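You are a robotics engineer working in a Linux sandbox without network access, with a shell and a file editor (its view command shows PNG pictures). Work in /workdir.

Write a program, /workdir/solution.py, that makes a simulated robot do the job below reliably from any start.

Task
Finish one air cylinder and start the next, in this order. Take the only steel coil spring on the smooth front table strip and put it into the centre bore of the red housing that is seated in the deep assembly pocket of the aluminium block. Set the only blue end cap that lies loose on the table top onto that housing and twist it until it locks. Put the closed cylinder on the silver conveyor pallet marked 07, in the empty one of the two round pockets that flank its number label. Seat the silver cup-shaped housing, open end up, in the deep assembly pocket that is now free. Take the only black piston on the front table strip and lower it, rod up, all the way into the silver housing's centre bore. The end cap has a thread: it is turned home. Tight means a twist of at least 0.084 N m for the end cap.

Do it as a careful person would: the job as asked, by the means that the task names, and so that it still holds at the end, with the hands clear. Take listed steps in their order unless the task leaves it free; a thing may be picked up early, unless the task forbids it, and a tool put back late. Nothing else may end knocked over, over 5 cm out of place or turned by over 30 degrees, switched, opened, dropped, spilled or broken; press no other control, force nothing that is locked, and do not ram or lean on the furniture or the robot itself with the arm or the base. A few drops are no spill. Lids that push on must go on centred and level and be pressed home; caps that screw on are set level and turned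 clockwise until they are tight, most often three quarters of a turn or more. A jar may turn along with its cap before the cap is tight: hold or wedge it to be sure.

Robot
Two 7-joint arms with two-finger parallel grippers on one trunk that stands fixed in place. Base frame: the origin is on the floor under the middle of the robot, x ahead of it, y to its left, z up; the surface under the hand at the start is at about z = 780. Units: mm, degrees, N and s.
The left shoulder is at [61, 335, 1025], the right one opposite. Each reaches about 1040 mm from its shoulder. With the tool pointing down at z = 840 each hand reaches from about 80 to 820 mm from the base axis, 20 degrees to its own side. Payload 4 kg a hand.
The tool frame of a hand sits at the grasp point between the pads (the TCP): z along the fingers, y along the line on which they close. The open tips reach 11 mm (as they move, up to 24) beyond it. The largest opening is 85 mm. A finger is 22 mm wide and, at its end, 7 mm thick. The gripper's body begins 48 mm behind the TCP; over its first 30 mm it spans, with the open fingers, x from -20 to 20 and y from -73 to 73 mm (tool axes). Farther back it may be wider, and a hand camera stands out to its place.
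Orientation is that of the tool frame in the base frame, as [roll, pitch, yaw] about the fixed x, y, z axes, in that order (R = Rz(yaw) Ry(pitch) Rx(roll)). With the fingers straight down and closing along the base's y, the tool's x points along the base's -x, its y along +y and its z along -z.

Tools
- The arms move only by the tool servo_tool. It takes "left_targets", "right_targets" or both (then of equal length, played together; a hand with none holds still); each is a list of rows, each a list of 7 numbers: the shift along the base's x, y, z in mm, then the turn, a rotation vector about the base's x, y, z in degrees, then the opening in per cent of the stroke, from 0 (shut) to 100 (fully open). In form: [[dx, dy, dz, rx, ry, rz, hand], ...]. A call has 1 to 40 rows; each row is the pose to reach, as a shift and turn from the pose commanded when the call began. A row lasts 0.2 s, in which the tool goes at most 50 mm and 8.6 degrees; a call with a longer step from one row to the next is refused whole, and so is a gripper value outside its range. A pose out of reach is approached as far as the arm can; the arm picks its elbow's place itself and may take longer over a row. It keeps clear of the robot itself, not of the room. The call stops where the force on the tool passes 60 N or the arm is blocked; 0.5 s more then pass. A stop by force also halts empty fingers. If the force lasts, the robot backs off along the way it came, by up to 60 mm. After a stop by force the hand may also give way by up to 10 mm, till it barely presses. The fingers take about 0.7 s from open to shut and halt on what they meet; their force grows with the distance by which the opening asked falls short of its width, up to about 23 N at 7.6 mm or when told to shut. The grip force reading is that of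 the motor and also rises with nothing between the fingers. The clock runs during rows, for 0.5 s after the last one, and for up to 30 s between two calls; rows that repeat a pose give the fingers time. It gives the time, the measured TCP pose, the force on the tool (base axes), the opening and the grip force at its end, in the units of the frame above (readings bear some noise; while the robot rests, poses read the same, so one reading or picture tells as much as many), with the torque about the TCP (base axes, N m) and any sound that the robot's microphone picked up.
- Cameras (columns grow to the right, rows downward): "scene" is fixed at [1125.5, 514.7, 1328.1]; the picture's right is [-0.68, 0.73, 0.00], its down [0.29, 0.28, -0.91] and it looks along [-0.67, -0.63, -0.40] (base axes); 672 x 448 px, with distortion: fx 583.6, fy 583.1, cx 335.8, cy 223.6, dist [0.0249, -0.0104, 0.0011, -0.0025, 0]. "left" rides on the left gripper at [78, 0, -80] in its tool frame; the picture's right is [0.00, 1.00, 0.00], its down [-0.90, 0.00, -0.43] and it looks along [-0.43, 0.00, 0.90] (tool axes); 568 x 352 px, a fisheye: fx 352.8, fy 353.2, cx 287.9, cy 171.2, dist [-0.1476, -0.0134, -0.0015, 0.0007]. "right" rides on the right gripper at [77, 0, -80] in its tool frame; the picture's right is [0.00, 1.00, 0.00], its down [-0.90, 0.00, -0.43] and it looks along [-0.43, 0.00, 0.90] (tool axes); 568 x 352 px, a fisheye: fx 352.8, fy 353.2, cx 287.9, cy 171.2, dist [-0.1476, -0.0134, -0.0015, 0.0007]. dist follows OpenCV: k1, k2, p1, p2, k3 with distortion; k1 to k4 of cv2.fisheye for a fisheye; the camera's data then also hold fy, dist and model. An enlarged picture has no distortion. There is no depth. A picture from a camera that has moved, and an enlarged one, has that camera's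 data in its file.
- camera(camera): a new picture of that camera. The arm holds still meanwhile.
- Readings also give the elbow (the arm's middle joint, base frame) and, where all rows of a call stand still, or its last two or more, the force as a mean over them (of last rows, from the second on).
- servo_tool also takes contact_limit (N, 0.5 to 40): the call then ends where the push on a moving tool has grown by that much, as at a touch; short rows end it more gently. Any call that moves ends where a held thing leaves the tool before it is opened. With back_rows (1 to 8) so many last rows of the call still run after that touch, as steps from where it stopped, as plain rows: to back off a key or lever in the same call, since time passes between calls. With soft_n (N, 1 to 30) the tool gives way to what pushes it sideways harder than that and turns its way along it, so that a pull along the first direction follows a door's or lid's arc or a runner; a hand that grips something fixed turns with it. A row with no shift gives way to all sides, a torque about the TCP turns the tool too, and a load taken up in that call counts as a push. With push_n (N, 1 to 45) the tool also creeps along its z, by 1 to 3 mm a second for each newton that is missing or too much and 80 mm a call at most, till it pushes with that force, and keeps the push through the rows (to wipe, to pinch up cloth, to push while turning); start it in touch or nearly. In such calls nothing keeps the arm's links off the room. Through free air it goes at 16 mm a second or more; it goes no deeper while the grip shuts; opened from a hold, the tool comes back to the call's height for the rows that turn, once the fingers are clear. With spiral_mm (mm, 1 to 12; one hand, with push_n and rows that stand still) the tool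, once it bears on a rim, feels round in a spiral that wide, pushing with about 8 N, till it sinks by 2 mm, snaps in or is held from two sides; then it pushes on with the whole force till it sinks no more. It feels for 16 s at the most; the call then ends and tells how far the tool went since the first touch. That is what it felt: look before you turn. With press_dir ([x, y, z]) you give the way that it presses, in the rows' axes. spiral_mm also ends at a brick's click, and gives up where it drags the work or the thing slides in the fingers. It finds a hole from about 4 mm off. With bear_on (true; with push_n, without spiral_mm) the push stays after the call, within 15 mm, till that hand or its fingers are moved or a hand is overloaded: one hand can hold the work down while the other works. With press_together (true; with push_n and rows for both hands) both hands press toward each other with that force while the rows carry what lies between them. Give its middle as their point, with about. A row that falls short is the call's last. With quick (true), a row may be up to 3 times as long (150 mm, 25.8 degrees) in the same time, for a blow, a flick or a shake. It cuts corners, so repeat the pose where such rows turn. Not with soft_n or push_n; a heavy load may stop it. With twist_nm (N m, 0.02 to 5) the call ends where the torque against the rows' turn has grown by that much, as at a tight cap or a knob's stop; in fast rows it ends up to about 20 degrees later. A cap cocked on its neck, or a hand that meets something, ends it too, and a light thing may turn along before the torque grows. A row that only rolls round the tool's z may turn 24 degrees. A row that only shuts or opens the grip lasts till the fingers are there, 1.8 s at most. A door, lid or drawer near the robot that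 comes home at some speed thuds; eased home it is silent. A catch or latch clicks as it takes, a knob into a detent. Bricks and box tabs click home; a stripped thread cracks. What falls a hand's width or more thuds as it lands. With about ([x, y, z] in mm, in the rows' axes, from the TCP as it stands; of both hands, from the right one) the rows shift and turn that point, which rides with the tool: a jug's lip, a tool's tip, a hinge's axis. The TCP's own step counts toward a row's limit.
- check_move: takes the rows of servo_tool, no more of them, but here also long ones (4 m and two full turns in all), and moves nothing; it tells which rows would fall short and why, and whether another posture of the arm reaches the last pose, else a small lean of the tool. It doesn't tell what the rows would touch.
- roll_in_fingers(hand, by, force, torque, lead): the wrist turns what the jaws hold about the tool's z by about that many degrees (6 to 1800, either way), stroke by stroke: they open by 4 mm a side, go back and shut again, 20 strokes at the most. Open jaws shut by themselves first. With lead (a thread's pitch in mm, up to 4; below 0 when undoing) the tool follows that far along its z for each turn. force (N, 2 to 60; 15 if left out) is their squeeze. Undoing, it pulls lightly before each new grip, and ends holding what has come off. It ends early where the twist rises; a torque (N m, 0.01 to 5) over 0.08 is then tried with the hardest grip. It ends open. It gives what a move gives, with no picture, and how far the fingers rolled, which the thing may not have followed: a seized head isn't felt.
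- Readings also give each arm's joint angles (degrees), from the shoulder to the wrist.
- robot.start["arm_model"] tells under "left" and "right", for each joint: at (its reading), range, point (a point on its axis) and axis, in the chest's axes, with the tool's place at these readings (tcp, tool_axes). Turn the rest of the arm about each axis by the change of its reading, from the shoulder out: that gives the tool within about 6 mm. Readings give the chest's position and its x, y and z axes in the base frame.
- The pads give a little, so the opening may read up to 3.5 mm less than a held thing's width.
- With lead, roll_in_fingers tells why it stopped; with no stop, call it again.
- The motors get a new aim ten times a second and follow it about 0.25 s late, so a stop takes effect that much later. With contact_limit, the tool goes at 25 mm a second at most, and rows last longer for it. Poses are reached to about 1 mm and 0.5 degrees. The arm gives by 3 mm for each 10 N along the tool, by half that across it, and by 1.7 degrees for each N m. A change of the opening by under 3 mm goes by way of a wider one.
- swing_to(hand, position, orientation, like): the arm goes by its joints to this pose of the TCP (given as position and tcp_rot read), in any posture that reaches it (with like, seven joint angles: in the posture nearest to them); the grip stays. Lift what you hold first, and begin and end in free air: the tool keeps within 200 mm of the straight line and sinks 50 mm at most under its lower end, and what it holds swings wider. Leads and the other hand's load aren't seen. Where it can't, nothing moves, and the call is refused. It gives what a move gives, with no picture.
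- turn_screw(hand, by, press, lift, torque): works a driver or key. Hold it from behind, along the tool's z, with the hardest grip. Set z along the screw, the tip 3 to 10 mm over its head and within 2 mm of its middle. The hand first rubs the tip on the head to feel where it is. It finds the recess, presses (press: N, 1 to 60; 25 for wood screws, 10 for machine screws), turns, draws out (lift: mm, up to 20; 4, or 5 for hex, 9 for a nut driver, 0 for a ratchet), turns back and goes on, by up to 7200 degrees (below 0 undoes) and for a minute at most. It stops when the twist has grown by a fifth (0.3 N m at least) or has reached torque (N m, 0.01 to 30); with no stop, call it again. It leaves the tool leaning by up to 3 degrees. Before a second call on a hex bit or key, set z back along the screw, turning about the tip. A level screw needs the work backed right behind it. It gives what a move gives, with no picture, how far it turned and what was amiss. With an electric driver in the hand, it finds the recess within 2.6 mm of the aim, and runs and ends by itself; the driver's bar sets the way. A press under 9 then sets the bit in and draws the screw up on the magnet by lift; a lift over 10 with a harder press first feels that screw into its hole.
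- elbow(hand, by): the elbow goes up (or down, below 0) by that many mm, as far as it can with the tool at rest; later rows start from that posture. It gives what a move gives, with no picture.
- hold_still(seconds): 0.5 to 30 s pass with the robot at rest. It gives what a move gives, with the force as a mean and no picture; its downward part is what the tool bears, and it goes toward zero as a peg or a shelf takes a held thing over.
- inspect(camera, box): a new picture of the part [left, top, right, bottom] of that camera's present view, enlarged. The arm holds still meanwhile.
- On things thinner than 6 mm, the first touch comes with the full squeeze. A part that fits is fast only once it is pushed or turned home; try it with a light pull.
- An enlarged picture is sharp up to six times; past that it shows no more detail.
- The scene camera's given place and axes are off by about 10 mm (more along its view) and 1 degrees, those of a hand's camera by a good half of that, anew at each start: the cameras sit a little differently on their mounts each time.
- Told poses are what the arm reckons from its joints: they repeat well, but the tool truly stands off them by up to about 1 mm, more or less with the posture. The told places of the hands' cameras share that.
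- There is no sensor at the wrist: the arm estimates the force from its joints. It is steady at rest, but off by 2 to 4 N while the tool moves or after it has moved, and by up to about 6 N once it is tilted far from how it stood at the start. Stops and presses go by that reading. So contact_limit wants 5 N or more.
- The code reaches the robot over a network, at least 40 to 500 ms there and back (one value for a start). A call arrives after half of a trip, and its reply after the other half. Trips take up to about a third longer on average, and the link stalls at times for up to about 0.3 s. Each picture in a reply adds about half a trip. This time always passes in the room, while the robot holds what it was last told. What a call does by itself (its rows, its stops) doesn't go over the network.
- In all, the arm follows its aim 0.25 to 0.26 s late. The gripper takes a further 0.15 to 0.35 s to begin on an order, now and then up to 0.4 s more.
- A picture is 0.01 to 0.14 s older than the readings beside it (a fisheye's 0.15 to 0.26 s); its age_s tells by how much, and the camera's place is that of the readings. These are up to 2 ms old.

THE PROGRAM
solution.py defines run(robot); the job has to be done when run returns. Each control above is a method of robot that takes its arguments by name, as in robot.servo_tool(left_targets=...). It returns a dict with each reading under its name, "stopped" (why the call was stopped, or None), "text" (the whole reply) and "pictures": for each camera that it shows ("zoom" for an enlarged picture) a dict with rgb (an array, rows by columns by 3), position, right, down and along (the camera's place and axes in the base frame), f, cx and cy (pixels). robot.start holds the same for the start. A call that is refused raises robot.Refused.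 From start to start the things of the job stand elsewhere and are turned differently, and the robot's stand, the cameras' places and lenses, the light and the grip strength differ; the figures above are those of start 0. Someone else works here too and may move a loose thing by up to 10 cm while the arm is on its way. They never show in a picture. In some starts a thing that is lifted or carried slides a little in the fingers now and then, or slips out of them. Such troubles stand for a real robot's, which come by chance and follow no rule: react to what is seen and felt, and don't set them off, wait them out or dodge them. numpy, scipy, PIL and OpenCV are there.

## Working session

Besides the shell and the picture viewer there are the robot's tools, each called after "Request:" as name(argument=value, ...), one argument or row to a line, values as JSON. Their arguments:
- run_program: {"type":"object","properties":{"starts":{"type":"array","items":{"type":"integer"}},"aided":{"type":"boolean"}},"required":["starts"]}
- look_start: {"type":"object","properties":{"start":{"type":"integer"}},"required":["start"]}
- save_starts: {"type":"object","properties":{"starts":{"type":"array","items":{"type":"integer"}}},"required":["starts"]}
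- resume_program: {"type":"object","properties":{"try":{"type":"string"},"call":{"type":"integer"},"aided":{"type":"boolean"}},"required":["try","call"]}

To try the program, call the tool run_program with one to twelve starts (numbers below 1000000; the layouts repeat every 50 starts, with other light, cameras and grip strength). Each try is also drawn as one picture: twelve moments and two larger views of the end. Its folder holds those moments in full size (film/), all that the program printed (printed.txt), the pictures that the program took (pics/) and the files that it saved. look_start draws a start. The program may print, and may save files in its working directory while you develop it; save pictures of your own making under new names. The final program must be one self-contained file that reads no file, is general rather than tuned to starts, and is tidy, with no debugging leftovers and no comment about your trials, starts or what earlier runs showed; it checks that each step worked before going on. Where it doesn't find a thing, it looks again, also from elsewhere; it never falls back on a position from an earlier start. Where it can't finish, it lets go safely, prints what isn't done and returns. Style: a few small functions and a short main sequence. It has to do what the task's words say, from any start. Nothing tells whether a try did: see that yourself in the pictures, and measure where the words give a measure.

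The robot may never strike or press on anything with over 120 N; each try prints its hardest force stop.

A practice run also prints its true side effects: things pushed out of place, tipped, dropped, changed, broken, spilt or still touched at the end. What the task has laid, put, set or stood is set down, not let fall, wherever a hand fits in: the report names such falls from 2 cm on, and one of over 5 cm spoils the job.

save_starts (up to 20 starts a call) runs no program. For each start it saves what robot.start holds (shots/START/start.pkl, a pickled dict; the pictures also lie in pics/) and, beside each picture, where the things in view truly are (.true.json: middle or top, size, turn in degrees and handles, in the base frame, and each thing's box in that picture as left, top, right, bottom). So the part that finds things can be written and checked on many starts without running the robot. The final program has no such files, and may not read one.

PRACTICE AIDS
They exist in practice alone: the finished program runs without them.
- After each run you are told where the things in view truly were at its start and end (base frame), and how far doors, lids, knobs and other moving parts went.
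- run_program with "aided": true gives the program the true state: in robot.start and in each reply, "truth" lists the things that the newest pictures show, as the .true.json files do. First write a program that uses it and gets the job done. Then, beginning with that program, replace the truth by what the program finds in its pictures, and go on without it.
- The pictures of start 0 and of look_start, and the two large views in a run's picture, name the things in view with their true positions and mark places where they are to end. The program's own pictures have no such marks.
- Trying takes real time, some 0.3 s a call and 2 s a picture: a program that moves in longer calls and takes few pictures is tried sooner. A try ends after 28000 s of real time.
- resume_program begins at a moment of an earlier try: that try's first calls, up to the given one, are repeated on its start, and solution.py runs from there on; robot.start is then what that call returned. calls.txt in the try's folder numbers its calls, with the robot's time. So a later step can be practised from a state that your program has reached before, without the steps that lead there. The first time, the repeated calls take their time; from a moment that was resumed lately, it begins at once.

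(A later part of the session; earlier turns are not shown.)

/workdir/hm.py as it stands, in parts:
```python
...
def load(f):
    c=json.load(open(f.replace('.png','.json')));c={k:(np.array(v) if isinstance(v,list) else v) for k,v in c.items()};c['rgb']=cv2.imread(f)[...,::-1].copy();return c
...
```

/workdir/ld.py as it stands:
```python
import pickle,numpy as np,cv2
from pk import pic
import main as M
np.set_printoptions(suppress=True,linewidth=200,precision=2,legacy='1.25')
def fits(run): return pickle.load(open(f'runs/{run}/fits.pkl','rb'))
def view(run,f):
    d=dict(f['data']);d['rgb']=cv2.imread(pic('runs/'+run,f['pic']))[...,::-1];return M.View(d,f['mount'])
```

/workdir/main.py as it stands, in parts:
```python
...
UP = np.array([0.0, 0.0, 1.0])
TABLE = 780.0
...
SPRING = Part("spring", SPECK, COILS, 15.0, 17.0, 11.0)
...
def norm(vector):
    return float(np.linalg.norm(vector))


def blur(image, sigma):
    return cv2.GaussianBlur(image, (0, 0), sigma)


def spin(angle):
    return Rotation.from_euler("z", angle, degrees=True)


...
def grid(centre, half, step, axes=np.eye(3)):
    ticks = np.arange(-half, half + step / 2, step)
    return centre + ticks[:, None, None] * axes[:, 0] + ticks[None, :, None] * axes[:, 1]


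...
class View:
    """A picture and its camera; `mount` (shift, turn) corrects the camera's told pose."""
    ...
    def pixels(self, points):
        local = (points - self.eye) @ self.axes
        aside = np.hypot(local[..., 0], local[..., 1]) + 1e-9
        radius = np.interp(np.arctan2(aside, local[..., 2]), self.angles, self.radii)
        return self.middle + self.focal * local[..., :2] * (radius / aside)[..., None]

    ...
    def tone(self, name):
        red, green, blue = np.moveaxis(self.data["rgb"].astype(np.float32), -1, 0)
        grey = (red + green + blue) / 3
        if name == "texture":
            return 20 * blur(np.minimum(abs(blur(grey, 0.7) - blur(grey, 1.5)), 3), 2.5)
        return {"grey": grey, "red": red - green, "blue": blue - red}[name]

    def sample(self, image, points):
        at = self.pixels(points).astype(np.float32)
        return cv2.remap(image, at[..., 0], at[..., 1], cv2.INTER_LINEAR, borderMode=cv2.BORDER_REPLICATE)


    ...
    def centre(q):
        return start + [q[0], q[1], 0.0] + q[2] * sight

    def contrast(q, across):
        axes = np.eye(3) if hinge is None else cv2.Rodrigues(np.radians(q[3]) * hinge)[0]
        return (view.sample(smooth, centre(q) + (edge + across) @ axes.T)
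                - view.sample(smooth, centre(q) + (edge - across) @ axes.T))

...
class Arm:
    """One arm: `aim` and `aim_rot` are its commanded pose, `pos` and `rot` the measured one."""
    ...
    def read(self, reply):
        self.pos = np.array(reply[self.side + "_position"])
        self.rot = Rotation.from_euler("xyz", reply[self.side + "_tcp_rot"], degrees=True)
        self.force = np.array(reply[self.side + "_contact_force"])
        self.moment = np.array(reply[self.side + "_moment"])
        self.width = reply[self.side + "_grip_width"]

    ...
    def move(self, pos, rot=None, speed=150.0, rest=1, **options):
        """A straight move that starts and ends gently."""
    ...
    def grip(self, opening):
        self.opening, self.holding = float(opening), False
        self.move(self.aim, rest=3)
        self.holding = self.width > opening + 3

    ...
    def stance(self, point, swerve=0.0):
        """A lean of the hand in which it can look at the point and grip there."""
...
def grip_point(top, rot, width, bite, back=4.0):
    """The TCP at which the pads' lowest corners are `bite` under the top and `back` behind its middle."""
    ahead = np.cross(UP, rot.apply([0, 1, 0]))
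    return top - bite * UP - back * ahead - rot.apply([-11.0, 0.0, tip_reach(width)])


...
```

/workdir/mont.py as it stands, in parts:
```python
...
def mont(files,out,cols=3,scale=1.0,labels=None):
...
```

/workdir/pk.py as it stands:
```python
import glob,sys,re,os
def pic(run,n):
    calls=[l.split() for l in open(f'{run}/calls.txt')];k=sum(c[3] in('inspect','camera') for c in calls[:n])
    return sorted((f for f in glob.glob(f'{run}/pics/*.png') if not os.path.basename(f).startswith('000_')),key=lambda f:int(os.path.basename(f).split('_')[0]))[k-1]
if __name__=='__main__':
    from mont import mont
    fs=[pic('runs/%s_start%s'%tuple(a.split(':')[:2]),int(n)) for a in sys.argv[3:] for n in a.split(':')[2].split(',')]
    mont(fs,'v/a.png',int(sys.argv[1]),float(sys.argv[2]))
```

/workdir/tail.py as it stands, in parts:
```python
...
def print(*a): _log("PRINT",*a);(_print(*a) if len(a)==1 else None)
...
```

```bash
cd /workdir && cat > ex11.py <<'E'

def run(robot):
    np.set_printoptions(suppress=True, linewidth=200, legacy='1.25',precision=2)
    side='right'
    a=Arm(robot,side,25);top=np.array([793.5,-201.6,836.3])
    def near():
        r=robot.camera(camera=side)
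        return ['%s %d,%d,%d y%d t%d'%(t['name'][:3],*t['centre'],t['yaw'],t['tilt']) for t in r['truth'] if 'centre' in t and 'tilt' in t and t['name'] in('end cap','cylinder housing') and norm((np.array(t['centre'])-a.pos)[:2])<30]
    first = spin(30) * a.stance(top)
    touch = grip_point(top, first, 28.0, 0.0, back=3.0)
    a.grip(28.0)
    def orbit(angle,**k):
        turns = spin(np.linspace(0, angle, int(np.ceil(abs(angle) / 5)) + 1)[1:, None])
        c=a.pos-top
        rows=[[*map(float,s),*map(float,t),28/.85] for s,t in zip(turns.apply(c)-c,turns.as_rotvec(degrees=True))]
        r=robot.servo_tool(right_targets=rows,**k);a.read(r);a.aim,a.aim_rot=a.pos,a.rot
        return r
    for F,kw in ((15,{}),(40,{}),(40,dict(bear_on=True))):
        a.move(touch+6*UP,first);a.move(touch-1*UP,speed=30.)
        r=orbit(-60,push_n=F,press_dir=[0,0,-1],**kw)
        print(F,[l for l in r['text'].split('\n') if not l.startswith(('left','right','chest'))],r['stopped'],a.pos-touch,a.force,a.moment,near())
        a.move(a.pos+50*UP,speed=60.);a.aim,a.aim_rot=a.pos,a.rot
        print(a.pos-touch)
    for F in (40,40):
        a.move(touch+6*UP,first);a.move(touch-1*UP,speed=30.);T=[];Fs=[]
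        for _ in range(12):
            r=orbit(-5,push_n=F,press_dir=[0,0,-1],bear_on=True);T.append(a.moment[2] + np.cross(a.pos - top, a.force)[2] / 1000);Fs.append(a.force)
        print(r['time_s'],np.array(T),np.mean(T),np.mean(Fs,0),a.pos-touch,near())
        a.move(a.pos+50*UP,speed=60.);a.aim,a.aim_rot=a.pos,a.rot;T=[]
        for _ in range(12):
            r=orbit(5);T.append(a.moment[2] + np.cross(a.pos - top, a.force)[2] / 1000)
        print(r['time_s'],np.array(T),np.mean(T))
E
cat main.py ex11.py > solution.py; grep -l push_n ex*.py
```

```text
ex10.py
ex11.py
exc.py
```

Request:
resume_program(
  try="022_start7",
  call=118,
  aided=true,
)

```text
start 7: the program ran to its end; ended at 250 s after 72 calls; force stops 0; side effects: none; picture: runs/025_start7/film.png
truly, at the start (base frame, mm): coil spring middle [420.0, -120.0, 788.0], turned -90.0 degrees; housing in block top [794.0, -202.0, 810.0], turned -90.0 degrees; cylinder housing middle [794.0, -202.0, 819.0], turned -40.0 degrees; rear right pocket of pallet seven top [782.0, 163.0, 936.0], turned -90.0 degrees; cylinder housing middle [409.0, -183.0, 792.0], turned -49.0 degrees; deep assembly pocket top [794.0, -202.0, 807.0], turned -90.0 degrees; piston middle [403.0, -291.0, 790.0], turned -66.0 degrees; housing silver top [409.0, -183.0, 783.0], turned -160.0 degrees; cylinder housing middle [663.0, 163.0, 948.0], turned -35.0 degrees; conveyor pallet middle [715.0, 196.0, 922.0], turned -90.0 degrees
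truly, at the end (base frame, mm): coil spring middle [793.0, -203.0, 822.0], turned 150.0 degrees; housing in block top [794.0, -201.0, 810.0], turned 151.0 degrees; cylinder housing middle [794.0, -201.0, 819.0], turned -159.0 degrees; rear right pocket of pallet seven top [782.0, 163.0, 936.0], turned -90.0 degrees; cylinder housing middle [409.0, -183.0, 792.0], turned -49.0 degrees; deep assembly pocket top [794.0, -202.0, 807.0], turned -90.0 degrees; piston middle [403.0, -291.0, 790.0], turned -66.0 degrees; housing silver top [409.0, -183.0, 783.0], turned -160.0 degrees; end cap middle [794.0, -201.0, 832.0], turned 95.0 degrees; piston middle [794.0, -202.0, 820.0], turned 151.0 degrees; duct cover middle [747.0, -124.0, 809.0], turned -90.0 degrees; coil spring middle [834.0, -382.0, 806.0], turned -90.0 degrees; spring slide middle [834.0, -425.0, 796.0], slid to 0.0 (shut 0.0, open 80.0); plate clamp knob middle [903.0, 36.0, 793.0], turned to 0.0 degrees (shut 0.0, open 360.0); round inductor middle [998.0, -393.0, 828.0], turned -70.0 degrees; duct cover middle [747.0, -475.0, 809.0], turned -90.0 degrees
truly, parts that move: conveyor clamp knob turns from 0 (shut) to 360 (open) degrees: 0 at the start, 0 to 0 on the way, 0 at the end; plate clamp knob turns from 0 (shut) to 360 (open) degrees: 0 at the start, 0 to 0 on the way, 0 at the end; spring slide slides from 0 (shut) to 80 (open) mm: 0 at the start, 0 to 0 on the way, 0 at the end; outer left cupboard door turns from 0 (shut) to 100 (open) degrees: 0 at the start, 0 to 0 on the way, 0 at the end
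15 ['time_s: 173.1'] None [1.51 3.36 0.  ] [-1.2 -2.  12.8] [-0.08 -0.06  0.09] ['cyl 795,-202,819 y-42 t0', 'end 795,-202,832 y-146 t0']
[-1.09  3.06 37.6 ]
40 ['time_s: 183.4', 'stops so far: 1', 'stopped in row 12 (right hand): the arm was blocked; the commanded pose is now the measured one'] stopped in row 12 (right hand): the arm was blocked; the commanded pose is now the measured one [9.01 0.56 0.5 ] [-0.8 -1.5  2.9] [ 0.   -0.11  0.07] ['cyl 795,-202,820 y-69 t1', 'end 795,-202,832 y-174 t1']
[ 9.31  0.96 48.5 ]
40 ['time_s: 193.1', 'stops so far: 2', 'stopped in row 12 (right hand): the arm was blocked; the commanded pose is now the measured one'] stopped in row 12 (right hand): the arm was blocked; the commanded pose is now the measured one [8.81 1.96 0.2 ] [-0.8 -1.6  3.2] [ 0.05 -0.1  -0.1 ] ['cyl 795,-202,820 y-96 t1', 'end 795,-202,832 y158 t1']
[ 9.21  1.26 47.9 ]
211.2 [0.22 0.15 0.16 0.33 0.1  0.13 0.15 0.21 0.22 0.19 0.05 0.02] 0.16073333333333326 [-6.18 -1.22 25.96] [ 7.51 -1.84  0.2 ] ['cyl 794,-201,819 y-130 t0', 'end 794,-201,832 y124 t0']
224.2 [ 0.04  0.16  0.06  0.04 -0.    0.07  0.14  0.16  0.16  0.21  0.02  0.12] 0.09722916666666669
237.2 [ 0.15  0.14  0.23  0.38  0.49  0.15  0.17  0.07  0.09 -0.07 -0.05  0.03] 0.14741249999999992 [-4.16 -3.04 23.82] [ 8.41 -0.14 -0.1 ] ['cyl 795,-202,819 y-159 t0', 'end 795,-202,832 y95 t0']
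250.4 [-0.09  0.02  0.11 -0.01  0.12  0.16  0.12  0.16  0.06  0.09  0.16  0.17] 0.08715416666666669
```

```bash
cd /workdir && cat > ex11.py <<'E'
import pickle
def run(robot):
    np.set_printoptions(suppress=True, linewidth=200, legacy='1.25',precision=2)
    side='right'
    a=Arm(robot,side,25);top=np.array([793.9,-201.8,836.3])
    def near():
        r=robot.camera(camera=side);return tr(r)
    def tr(r): return [t['yaw'] for t in r['truth'] if 'centre' in t and 'tilt' in t and t['name'] in('end cap','cylinder housing') and norm((np.array(t['centre'])-a.pos)[:2])<30]
    mid = a.stance(top)
    a.grip(28.0);near();D=[]
    def stroke(tag,start,step,give,n=16):
        rot=spin(start)*mid;touch = grip_point(top, rot, 28.0, 0.0, back=3.0)
        a.move(touch+6*UP,rot);a.move(touch-give*UP,speed=40.);S=[]
        for _ in range(n):
            t=spin(step);s=t.apply(a.aim-top)+top-a.aim
            r=robot.servo_tool(right_targets=[[*map(float,s),0,0,step,28/.85]]);a.read(r);a.aim=a.aim+s;a.aim_rot=t*a.aim_rot
            S.append([*(a.pos-top),*a.force,*a.moment,*(a.rot*a.aim_rot.inv()).as_rotvec(degrees=True),*tr(r)])
        S=np.array(S);D.append((tag,S))
        a.move(np.array([*a.aim[:2],touch[2]+6]),speed=60.)
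    for k in range(6):
        stroke('A',24,-3,32);stroke('x',24,-8,32,5);stroke('B',24,-3,32);stroke('F',24,-3,-6);stroke('G',-24,3,-6);stroke('C',-24,12,32,4)
    pickle.dump(D,open('tw.pkl','wb'))
E
cat main.py ex11.py > solution.py
```

```text
(no output)
```

Request:
resume_program(
  try="022_start7",
  call=118,
  aided=true,
)

```text
start 7: the program crashed; ended at 256 s after 92 calls; force stops 0; side effects: cap is still touched; picture: runs/026_start7/film.png
truly, at the start (base frame, mm): coil spring middle [420.0, -120.0, 788.0], turned -90.0 degrees; housing in block top [794.0, -202.0, 810.0], turned -90.0 degrees; cylinder housing middle [794.0, -202.0, 819.0], turned -40.0 degrees; rear right pocket of pallet seven top [782.0, 163.0, 936.0], turned -90.0 degrees; cylinder housing middle [409.0, -183.0, 792.0], turned -49.0 degrees; deep assembly pocket top [794.0, -202.0, 807.0], turned -90.0 degrees; piston middle [403.0, -291.0, 790.0], turned -66.0 degrees; housing silver top [409.0, -183.0, 783.0], turned -160.0 degrees; cylinder housing middle [663.0, 163.0, 948.0], turned -35.0 degrees; conveyor pallet middle [715.0, 196.0, 922.0], turned -90.0 degrees
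truly, at the end (base frame, mm): housing in block top [795.0, -202.0, 810.0], turned -132.0 degrees; cylinder housing middle [795.0, -202.0, 819.0], turned -82.0 degrees; rear right pocket of pallet seven top [782.0, 163.0, 936.0], turned -90.0 degrees; cylinder housing middle [409.0, -183.0, 792.0], turned -49.0 degrees; deep assembly pocket top [794.0, -202.0, 807.0], turned -90.0 degrees; piston middle [403.0, -291.0, 790.0], turned -66.0 degrees; housing silver top [409.0, -183.0, 783.0], turned -160.0 degrees; end cap middle [796.0, -202.0, 832.0], turned 172.0 degrees; piston middle [795.0, -202.0, 820.0], turned -132.0 degrees; duct cover middle [747.0, -124.0, 809.0], turned -90.0 degrees; coil spring middle [834.0, -382.0, 806.0], turned -90.0 degrees; spring slide middle [834.0, -425.0, 796.0], slid to 0.0 (shut 0.0, open 80.0); coil spring middle [834.0, -462.0, 813.0], turned -90.0 degrees; duct cover middle [747.0, -475.0, 809.0], turned -90.0 degrees; round inductor middle [998.0, -393.0, 828.0], turned -70.0 degrees; conveyor clamp knob middle [866.0, 88.0, 792.0], turned to 0.0 degrees (shut 0.0, open 360.0)
truly, parts that move: spring slide slides from 0 (shut) to 80 (open) mm: 0 at the start, 0 to 0 on the way, 0 at the end; conveyor clamp knob turns from 0 (shut) to 360 (open) degrees: 0 at the start, 0 to 0 on the way, 0 at the end
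Traceback (most recent call last):
  File "solution.py", line 611, in run
    stroke('A',24,-3,32);stroke('x',24,-8,32,5);stroke('B',24,-3,32);stroke('F',24,-3,-6);stroke('G',-24,3,-6);stroke('C',-24,12,32,4)
                                                                                                               ~~~~~~^^^^^^^^^^^^^^^^^
  File "solution.py", line 606, in stroke
    r=robot.servo_tool(right_targets=[[*map(float,s),0,0,step,28/.85]]);a.read(r);a.aim=a.aim+s;a.aim_rot=t*a.aim_rot
Refused: row 1 steps farther than a row can; nothing moved
```

```bash
cd /workdir && cat > tw.py <<'E'
import pickle,numpy as np,sys
np.set_printoptions(suppress=True, linewidth=220,precision=2)
D=pickle.load(open(f'runs/{sys.argv[1]}/tw.pkl','rb'))
for tag in sys.argv[2]:
    S=np.array([s for t,s in D if t==tag]);T=S[...,8]+np.cross(S[...,:3],S[...,3:6])[...,2]/1000
    print(tag,'T',T.mean(0),'per stroke',T.mean(1),'all %.3f'%T.mean())
    if S[...,5].mean()>5:
        for n,i in (('Fx',3),('Fy',4),('Fz',5),('Mx',6),('rz',11)): print('   ',n,S[...,i].mean(0))
        print('    rel',((S[...,12]-S[...,13])%360)[:,[0,-1]].T,((S[...,12]-S[...,13])%360)[:,-6:].mean(1));print('    cap',((S[...,13]-S[:,:1,13]+180)%360-180).mean(0))
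E
python3 tw.py 026_start7 ABFG
```

```text
Traceback (most recent call last):
  File "/workdir/tw.py", line 3, in <module>
    D=pickle.load(open(f'runs/{sys.argv[1]}/tw.pkl','rb'))
                  ~~~~^^^^^^^^^^^^^^^^^^^^^^^^^^^^^^^^^^^
FileNotFoundError: [Errno 2] No such file or directory: 'runs/026_start7/tw.pkl'
```

```bash
cd /workdir && sed -i "s/stroke('C',-24,12,32,4)/stroke('C',-28,8,32,7)/" ex11.py && cat main.py ex11.py > solution.py
```

```text
(no output)
```

Request:
resume_program(
  try="022_start7",
  call=118,
  aided=true,
)

```text
start 7: the program ran to its end; ended at 749 s after 590 calls; force stops 0; side effects: none; picture: runs/027_start7/film.png
truly, at the start (base frame, mm): coil spring middle [420.0, -120.0, 788.0], turned -90.0 degrees; housing in block top [794.0, -202.0, 810.0], turned -90.0 degrees; cylinder housing middle [794.0, -202.0, 819.0], turned -40.0 degrees; rear right pocket of pallet seven top [782.0, 163.0, 936.0], turned -90.0 degrees; cylinder housing middle [409.0, -183.0, 792.0], turned -49.0 degrees; deep assembly pocket top [794.0, -202.0, 807.0], turned -90.0 degrees; piston middle [403.0, -291.0, 790.0], turned -66.0 degrees; housing silver top [409.0, -183.0, 783.0], turned -160.0 degrees; cylinder housing middle [663.0, 163.0, 948.0], turned -35.0 degrees; conveyor pallet middle [715.0, 196.0, 922.0], turned -90.0 degrees
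truly, at the end (base frame, mm): housing in block top [793.0, -202.0, 810.0], turned 3.0 degrees; cylinder housing middle [793.0, -202.0, 819.0], turned 53.0 degrees; rear right pocket of pallet seven top [782.0, 163.0, 936.0], turned -90.0 degrees; cylinder housing middle [409.0, -183.0, 792.0], turned -49.0 degrees; deep assembly pocket top [794.0, -202.0, 807.0], turned -90.0 degrees; piston middle [403.0, -291.0, 790.0], turned -66.0 degrees; housing silver top [409.0, -183.0, 783.0], turned -160.0 degrees; end cap middle [793.0, -202.0, 832.0], turned 1.0 degrees; piston middle [794.0, -202.0, 820.0], turned 2.0 degrees; duct cover middle [747.0, -124.0, 809.0], turned -90.0 degrees; coil spring middle [834.0, -382.0, 806.0], turned -90.0 degrees; spring slide middle [834.0, -425.0, 796.0], slid to 0.0 (shut 0.0, open 80.0); coil spring middle [834.0, -462.0, 813.0], turned -90.0 degrees; duct cover middle [747.0, -475.0, 809.0], turned -90.0 degrees; round inductor middle [998.0, -393.0, 828.0], turned -70.0 degrees; conveyor clamp knob middle [866.0, 88.0, 792.0], turned to 0.0 degrees (shut 0.0, open 360.0)
truly, parts that move: spring slide slides from 0 (shut) to 80 (open) mm: 0 at the start, 0 to 0 on the way, 0 at the end; conveyor clamp knob turns from 0 (shut) to 360 (open) degrees: 0 at the start, 0 to 0 on the way, 0 at the end
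```

```bash
cd /workdir && python3 tw.py 027_start7 ABFG
```

```text
A T [0.19 0.16 0.16 0.17 0.18 0.16 0.2  0.21 0.22 0.11 0.07 0.07 0.09 0.08 0.1  0.09] per stroke [0.14 0.03 0.14 0.25 0.13 0.15] all 0.141
    Fx [ -9.95 -10.58 -10.48 -10.08 -11.03 -11.72 -11.35 -11.32 -11.92 -11.03 -11.03 -10.72  -9.87  -9.7   -8.97  -9.45]
    Fy [-5.35 -5.   -5.17 -5.13 -4.85 -5.   -5.6  -5.02 -4.92 -4.03 -4.25 -3.58 -3.82 -4.08 -4.47 -4.27]
    Fz [34.65 34.73 34.5  34.55 34.87 34.72 34.7  33.88 34.1  33.83 34.05 33.82 33.7  33.73 33.8  34.37]
    Mx [ 0.09  0.04  0.03  0.07  0.04  0.01  0.05 -0.01 -0.04 -0.15 -0.18 -0.21 -0.18 -0.21 -0.21 -0.18]
    rz [-0.05 -0.06 -0.11 -0.02 -0.09 -0.01 -0.12  0.08 -0.04 -0.02 -0.07 -0.07  0.01 -0.    0.03  0.06]
    rel [[ 51.  55.  57.  60.  56.  55.]
 [ 94.  98. 101. 101. 100.  98.]] [87.17 91.5  94.   95.17 93.17 90.83]
    cap [  0.    -3.    -6.17  -8.83 -12.   -14.83 -18.17 -20.67 -23.83 -26.83 -29.83 -33.   -35.5  -38.33 -41.33 -44.33]
B T [0.29 0.28 0.29 0.34 0.34 0.36 0.33 0.32 0.21 0.11 0.09 0.08 0.08 0.15 0.15 0.17] per stroke [0.21 0.18 0.18 0.29 0.27 0.22] all 0.224
    Fx [-10.52 -10.12  -8.95  -9.    -8.4   -7.33  -6.92  -7.02  -5.42  -4.52  -4.27  -3.3   -1.82  -1.08  -0.63  -0.5 ]
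    Fy [-5.1  -4.95 -4.5  -4.27 -4.42 -4.1  -4.2  -3.85 -3.15 -3.03 -3.65 -3.58 -4.02 -4.17 -4.18 -4.38]
    Fz [34.67 34.43 33.58 33.35 33.47 33.25 32.98 33.2  32.57 32.32 31.85 31.8  31.65 31.32 31.25 30.98]
    Mx [ 0.07  0.01  0.02  0.06  0.05  0.01  0.01 -0.09 -0.16 -0.2  -0.21 -0.19 -0.18 -0.22 -0.29 -0.34]
    rz [0.32 0.41 0.43 0.43 0.48 0.45 0.44 0.35 0.35 0.38 0.27 0.29 0.25 0.38 0.28 0.31]
    rel [[106. 106. 106. 106. 106. 106.]
 [106. 106. 106. 106. 106. 106.]] [106.   106.   106.   106.   106.   105.83]
    cap [  0.    -2.33  -4.67  -6.5   -8.17  -9.67 -11.17 -12.5  -14.   -15.5  -17.5  -19.33 -20.83 -21.83 -23.   -23.83]
F T [ 0.21  0.16  0.16  0.13  0.09  0.15  0.11  0.07  0.02  0.04  0.04  0.02 -0.05  0.02  0.01 -0.05] per stroke [ 0.06  0.19 -0.01  0.16  0.04 -0.01] all 0.072
G T [0.03 0.04 0.08 0.07 0.03 0.   0.03 0.05 0.14 0.15 0.08 0.13 0.12 0.13 0.19 0.19] per stroke [0.12 0.11 0.11 0.09 0.07 0.06] all 0.091
```

```bash
cd /workdir && python3 - <<'E'
import pickle,numpy as np
np.set_printoptions(suppress=True, linewidth=220,precision=2)
D=pickle.load(open('runs/027_start7/tw.pkl','rb'))
for tag in 'ABFGxC':
    S=np.array([s for t,s in D if t==tag]);print(tag,S[...,11].mean(1),S[...,11].std(),S[...,9:11].mean((0,1)))
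E
python3 - <<'E'
import pickle,numpy as np,cv2
import sys;sys.path.insert(0,'/workdir')
rows=[]
for s in (4,9,11):
    d=pickle.load(open(f'/workdir/runs/022_start{s}/drop.pkl','rb'));print(s,d['truth'])
    rows.append(np.hstack([cv2.resize(z['rgb'],(300,300),interpolation=cv2.INTER_AREA) for z in d['zooms']]))
cv2.imwrite('/workdir/v/a.png',np.vstack(rows)[...,::-1])
E
```

```text
A [-0.07  0.03  0.01 -0.1  -0.   -0.04] 0.14515274401961312 [ 0.15 -1.39]
B [0.46 0.23 0.19 0.39 0.43 0.47] 0.19432017609411412 [ 0.06 -1.74]
F [ 0.22  0.11  0.04 -0.01  0.1   0.04] 0.15862920481715836 [0.05 0.07]
G [ 0.1   0.01 -0.03 -0.13 -0.02 -0.02] 0.14784547431436515 [-0.07 -0.04]
x [0.22 0.09 0.34 0.45 0.34 0.26] 0.17586764053995702 [ 0.1  -1.57]
C [-0.04 -0.2  -0.13 -0.18 -0.06 -0.11] 0.12150768297030941 [ 0.02 -1.21]
4 {'name': 'coil spring', 'centre': [485.0, -1.0, 788.0], 'size': [15.0, 15.0, 17.0], 'yaw': -43.0, 'tilt': 90, 'foot_top_z': [777.0, 798.0]}
9 {'name': 'coil spring', 'centre': [721.0, -182.0, 787.0], 'size': [15.0, 15.0, 17.0], 'yaw': -113.0, 'tilt': 90, 'foot_top_z': [777.0, 798.0]}
11 {'name': 'coil spring', 'centre': [423.0, -114.0, 788.0], 'size': [15.0, 15.0, 17.0], 'yaw': -74.0, 'tilt': 90, 'foot_top_z': [777.0, 798.0]}
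```

View /workdir/v/a.png

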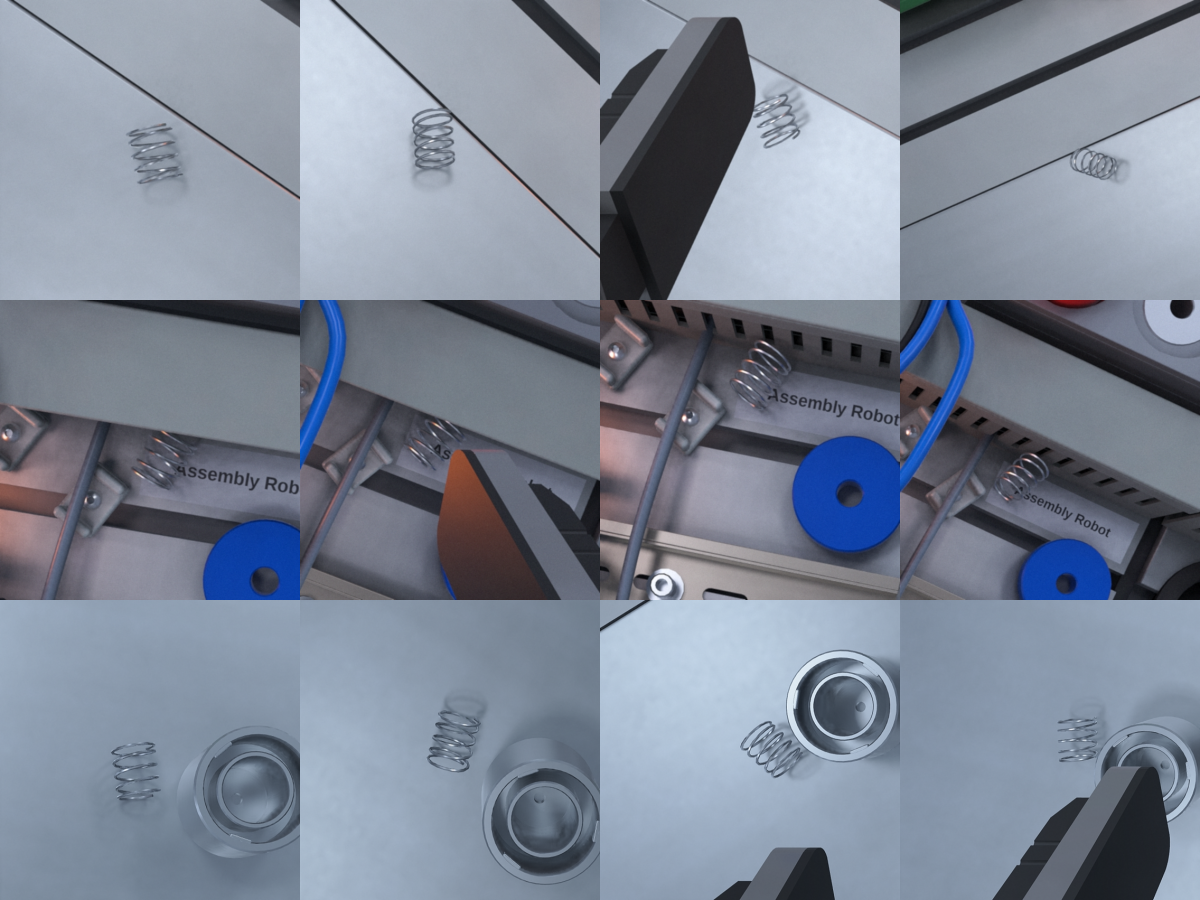

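```bash
cd /workdir && cat > t8.py <<'E'
from ld import *
from main import *
import time,sys
def changes(pairs, centre, size):
    """The places, likeliest first, where the later picture of the pairs shows something new."""
    peaks=[];maps=[]
    places = np.stack([grid(np.array([*centre[:2], TABLE + rise]), 340, 1.0) for rise in (10, 25, 40, 55)])
    for level in places:
        votes=weights=0
        for pair in pairs:
            old, new = (blur(view.sample(np.log(view.data["rgb"] + np.float32(20)), level), 0.8) for view in pair)
            old, new = (plan - blur(plan, 3) for plan in (old, new))
            gain = blur((new*(new - old)).mean(axis=2), 2) / (blur((old**2+new**2).mean(axis=2), 2) + 0.02**2)
            weight = pair[1].sample(FOCUS, level)
            votes, weights = votes + weight * gain, weights + weight
        maps.append(blur(votes/(weights+0.2), size/4))
    maps=np.stack(maps)
    peak = maps == maximum_filter(maps, 41)
    return sorted(zip(maps[peak], places[peak]), key=lambda pair: -pair[0]),maps
FOCUS=np.float32(np.outer(np.hanning(352),np.hanning(568))**.5)
if __name__=='__main__':
    out=[]
    for s in (0,4,9,11,5,8):
        d=pickle.load(open(f'/workdir/runs/022_start{s}/drop.pkl','rb'))
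        pairs=list(zip(*[[View(*v) for v in sv] for sv in d['surveys']]));t=time.time()
        p,m=changes(pairs,d['block']-[230,0,0],15)
        print(s,d['truth']['centre'],[(round(float(a),2),b.round()) for a,b in p[:4]],round(time.time()-t,1))
        out.append(cv2.resize(np.clip(m.max(0)*600,0,255),(400,400)))
    cv2.imwrite('v/a.png',np.vstack([np.hstack(out[:3]),np.hstack(out[3:])]))
E
python3 t8.py
```

```text
0 [452.0, 25.0, 788.0] [(0.7, array([452.,  28., 790.])), (0.24, array([ 275., -265.,  790.])), (0.18, array([ 811., -492.,  790.])), (0.17, array([ 224., -310.,  820.]))] 4.4
4 [485.0, -1.0, 788.0] [(0.72, array([483.,  -4., 790.])), (0.2, array([ 806., -442.,  820.])), (0.19, array([230.,  52., 820.])), (0.19, array([ 692., -106.,  790.]))] 4.4
9 [721.0, -182.0, 787.0] [(0.39, array([ 723., -180.,  790.])), (0.25, array([ 424., -389.,  820.])), (0.24, array([ 225., -341.,  820.])), (0.23, array([ 254., -277.,  790.]))] 4.1
11 [423.0, -114.0, 788.0] [(0.77, array([ 420., -113.,  790.])), (0.22, array([ 577., -379.,  790.])), (0.18, array([ 512., -446.,  790.])), (0.18, array([ 896., -190.,  805.]))] 4.2
5 [795.0, -103.0, 832.0] [(0.67, array([ 697., -169.,  790.])), (0.53, array([ 794., -102.,  835.])), (0.27, array([224.,  38., 820.])), (0.25, array([224., 129., 820.]))] 4.3
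8 [795.0, -102.0, 819.0] [(0.67, array([ 699., -172.,  790.])), (0.34, array([ 225., -292.,  820.])), (0.32, array([692., -57., 805.])), (0.31, array([ 827., -126.,  790.]))] 4.3[ WARN:0@26.067] global loadsave.cpp:1063 imwrite_ Unsupported depth image for selected encoder is fallbacked to CV_8U.
```

View /workdir/v/a.png

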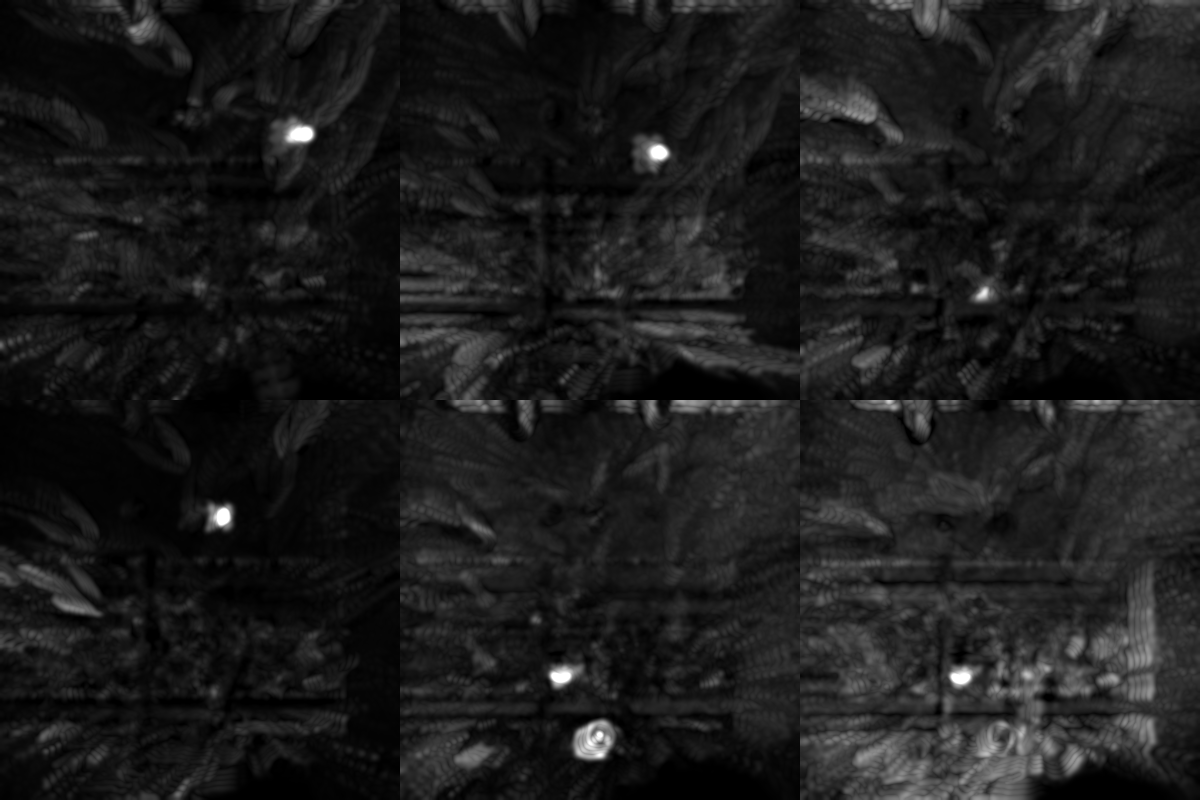

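```bash
cd /workdir && cat > t8.py <<'E'
from ld import *
from main import *
import time,sys
def novelty(before, after):
    """For each pixel, the share of its detail that the earlier picture from the same place lacks."""
    flow = cv2.calcOpticalFlowFarneback(after.tone("grey"), before.tone("grey"), None, 0.5, 3, 61, 3, 5, 1.1, 0)
    source = flow + np.dstack(np.indices(flow.shape[:2], np.float32)[::-1])
    old, new = (blur(view.tone("log"), 0.8) - blur(view.tone("log"), 4.0) for view in (before, after))
    old = cv2.remap(old, source, None, cv2.INTER_CUBIC, borderMode=cv2.BORDER_REPLICATE)
    return blur(np.sum(new * (new - old), axis=2), 2.5) / (blur(np.sum(old ** 2 + new ** 2, axis=2), 2.5) + 0.001)

def changes(pairs, centre, size):
    """The places, likeliest first, where the later picture of the pairs shows something new."""
    places = np.stack([grid(np.array([*centre[:2], TABLE + rise]), 340, 2.0) for rise in range(5, 70, 10)])
    votes, weights = 0.0, 0.3
    for before, after in pairs:
        image = blur(novelty(before, after), size / 3)
        focus = cv2.createHanningWindow(image.shape[::-1], cv2.CV_32F)
        both = np.stack([after.sample(np.dstack([image * focus, focus]), level) for level in places])
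        votes, weights = votes + both[..., 0], weights + both[..., 1]
    maps=votes/weights
    peak = maps == maximum_filter(maps, 25)
    return sorted(zip(maps[peak], places[peak]), key=lambda pair: -pair[0]),maps
_t=View.tone
View.tone=lambda s,n: np.log(s.data["rgb"]+np.float32(20)) if n=='log' else _t(s,n)
if __name__=='__main__':
    out=[]
    for s in (0,4,9,11,5,8):
        d=pickle.load(open(f'/workdir/runs/022_start{s}/drop.pkl','rb'))
        pairs=list(zip(*[[View(*v) for v in sv] for sv in d['surveys']]));t=time.time()
        p,m=changes(pairs,d['block']-[230,0,0],15)
        print(s,d['truth']['centre'],[(round(float(a),2),b.round()) for a,b in p[:4]],round(time.time()-t,1))
        out.append(np.uint8(np.clip(m.max(0)*600,0,255)))
    cv2.imwrite('v/a.png',np.vstack([np.hstack(out[:3]),np.hstack(out[3:])]))
E
python3 t8.py
```

```text
0 [452.0, 25.0, 788.0] [(0.62, array([452.,  26., 785.])), (0.16, array([ 598., -254.,  845.])), (0.15, array([ 710., -156.,  795.])), (0.12, array([ 620., -326.,  845.]))] 1.1
4 [485.0, -1.0, 788.0] [(0.74, array([483.,  -2., 785.])), (0.14, array([ 723., -232.,  845.])), (0.14, array([ 693., -106.,  785.])), (0.14, array([725., -78., 795.]))] 1.0
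9 [721.0, -182.0, 787.0] [(0.35, array([ 723., -179.,  785.])), (0.15, array([ 241., -265.,  805.])), (0.15, array([ 721., -283.,  845.])), (0.14, array([ 829., -361.,  815.]))] 1.0
11 [423.0, -114.0, 788.0] [(0.77, array([ 423., -113.,  795.])), (0.14, array([ 723., -129.,  785.])), (0.13, array([ 591., -319.,  845.])), (0.12, array([ 603., -255.,  845.]))] 1.0
5 [795.0, -103.0, 832.0] [(0.62, array([ 696., -164.,  785.])), (0.48, array([ 794., -102.,  835.])), (0.21, array([ 450., -288.,  845.])), (0.17, array([248., -18., 825.]))] 1.0
8 [795.0, -102.0, 819.0] [(0.61, array([ 699., -167.,  785.])), (0.24, array([693., -55., 795.])), (0.23, array([795., -67., 785.])), (0.2, array([659.,  19., 845.]))] 1.0
```

```bash
cd /workdir && cat > t9.py <<'E'
from t8 import *
# discs: (radius, upper end, lower end), from the bottom up; heights from the top
BODY={'spring':[(7.05,z,z) for z in (-16.5,-13.3,-10.1,-6.9,-3.7,-0.5)]}
def edge_field(image, floor):
    """The edges' directions (as doubled angles), with a weight that saturates with their contrast."""
    gy, gx = np.gradient(np.atleast_3d(blur(image, 1.0)), axis=(0, 1))
    parts = blur(np.dstack([np.sum(g, axis=2) for g in (gx * gx - gy * gy, 2 * gx * gy, gx * gx + gy * gy)]), 1.0)
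    return parts / (parts[..., 2:] + floor)

def sketch(view, part, centre, axis, size, shrink):
    """A line drawing of the part in that pose, round the middle of a square picture."""
    frame = Rotation.align_vectors([axis], [UP])[0]
    spokes = (frame * spin(np.arange(0, 360, 10)[:, None])).apply([1.0, 0.0, 0.0])
    canvas = np.zeros((size, size), np.uint8)
    way = 1 if axis @ (view.eye - centre) > 0 else -1
    for radius, *ends in BODY[part.name][::way]:
        rings = centre + radius * spokes + (np.array(ends)[::way, None, None] + part.height / 2) * axis
        rings = np.int32(16 * ((view.pixels(rings) - view.pixels(centre)) * shrink + size // 2))
        hull = cv2.convexHull(rings.reshape(-1, 2))
        if part is not SPRING:
            cv2.fillConvexPoly(canvas, hull, 0, shift=4)
        cv2.polylines(canvas, [hull, rings[1]], True, 255, 1, cv2.LINE_AA, shift=4)
    return np.float32(canvas) / 255
E
python3 - <<'E'
import json,glob
print(open('/workdir/mont.py').read())
E
ls shots/9/pics; grep -n "fit#1[78]" runs/022_start7/log.txt | cut -c1-100; python3 pk.py 3 0.6 022:7:92,103,352,358,383,395
```

```text
import cv2,sys,numpy as np
def mont(files,out,cols=3,scale=1.0,labels=None):
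    ims=[cv2.imread(f) if isinstance(f,str) else f for f in files]
    ims=[cv2.resize(i,None,fx=scale,fy=scale,interpolation=cv2.INTER_CUBIC if scale>1 else cv2.INTER_AREA) for i in ims]
    h=max(i.shape[0] for i in ims);w=max(i.shape[1] for i in ims)
    rows=(len(ims)+cols-1)//cols
    M=np.zeros((rows*h,cols*w,3),np.uint8)
    for k,i in enumerate(ims):
        i=i.copy()
        lab=labels[k] if labels else (files[k][-28:] if isinstance(files[k],str) else str(k))
        cv2.putText(i,lab,(3,14),0,0.45,(0,255,255),1)
        M[k//cols*h:k//cols*h+i.shape[0],k%cols*w:k%cols*w+i.shape[1]]=i
    cv2.imwrite(out,M)
if __name__=='__main__':
    mont(sys.argv[4:],sys.argv[1],int(sys.argv[2]),float(sys.argv[3]))

000_left.json
000_left.png
000_left.true.json
000_right.json
000_right.png
000_right.true.json
000_scene.json
000_scene.png
000_scene.true.json
43:[90 t130]   fit#17 find_part/search BLUE_DISC pic 90 [ 687.1 -270.   788.4] d [-0.9 -1.   0.4] pi
44:[92 t132]   fit#18 search/measure BLUE_DISC pic 92 [ 687.6 -269.7  787.9] d [ 0.5  0.3 -0.4] pitc
```

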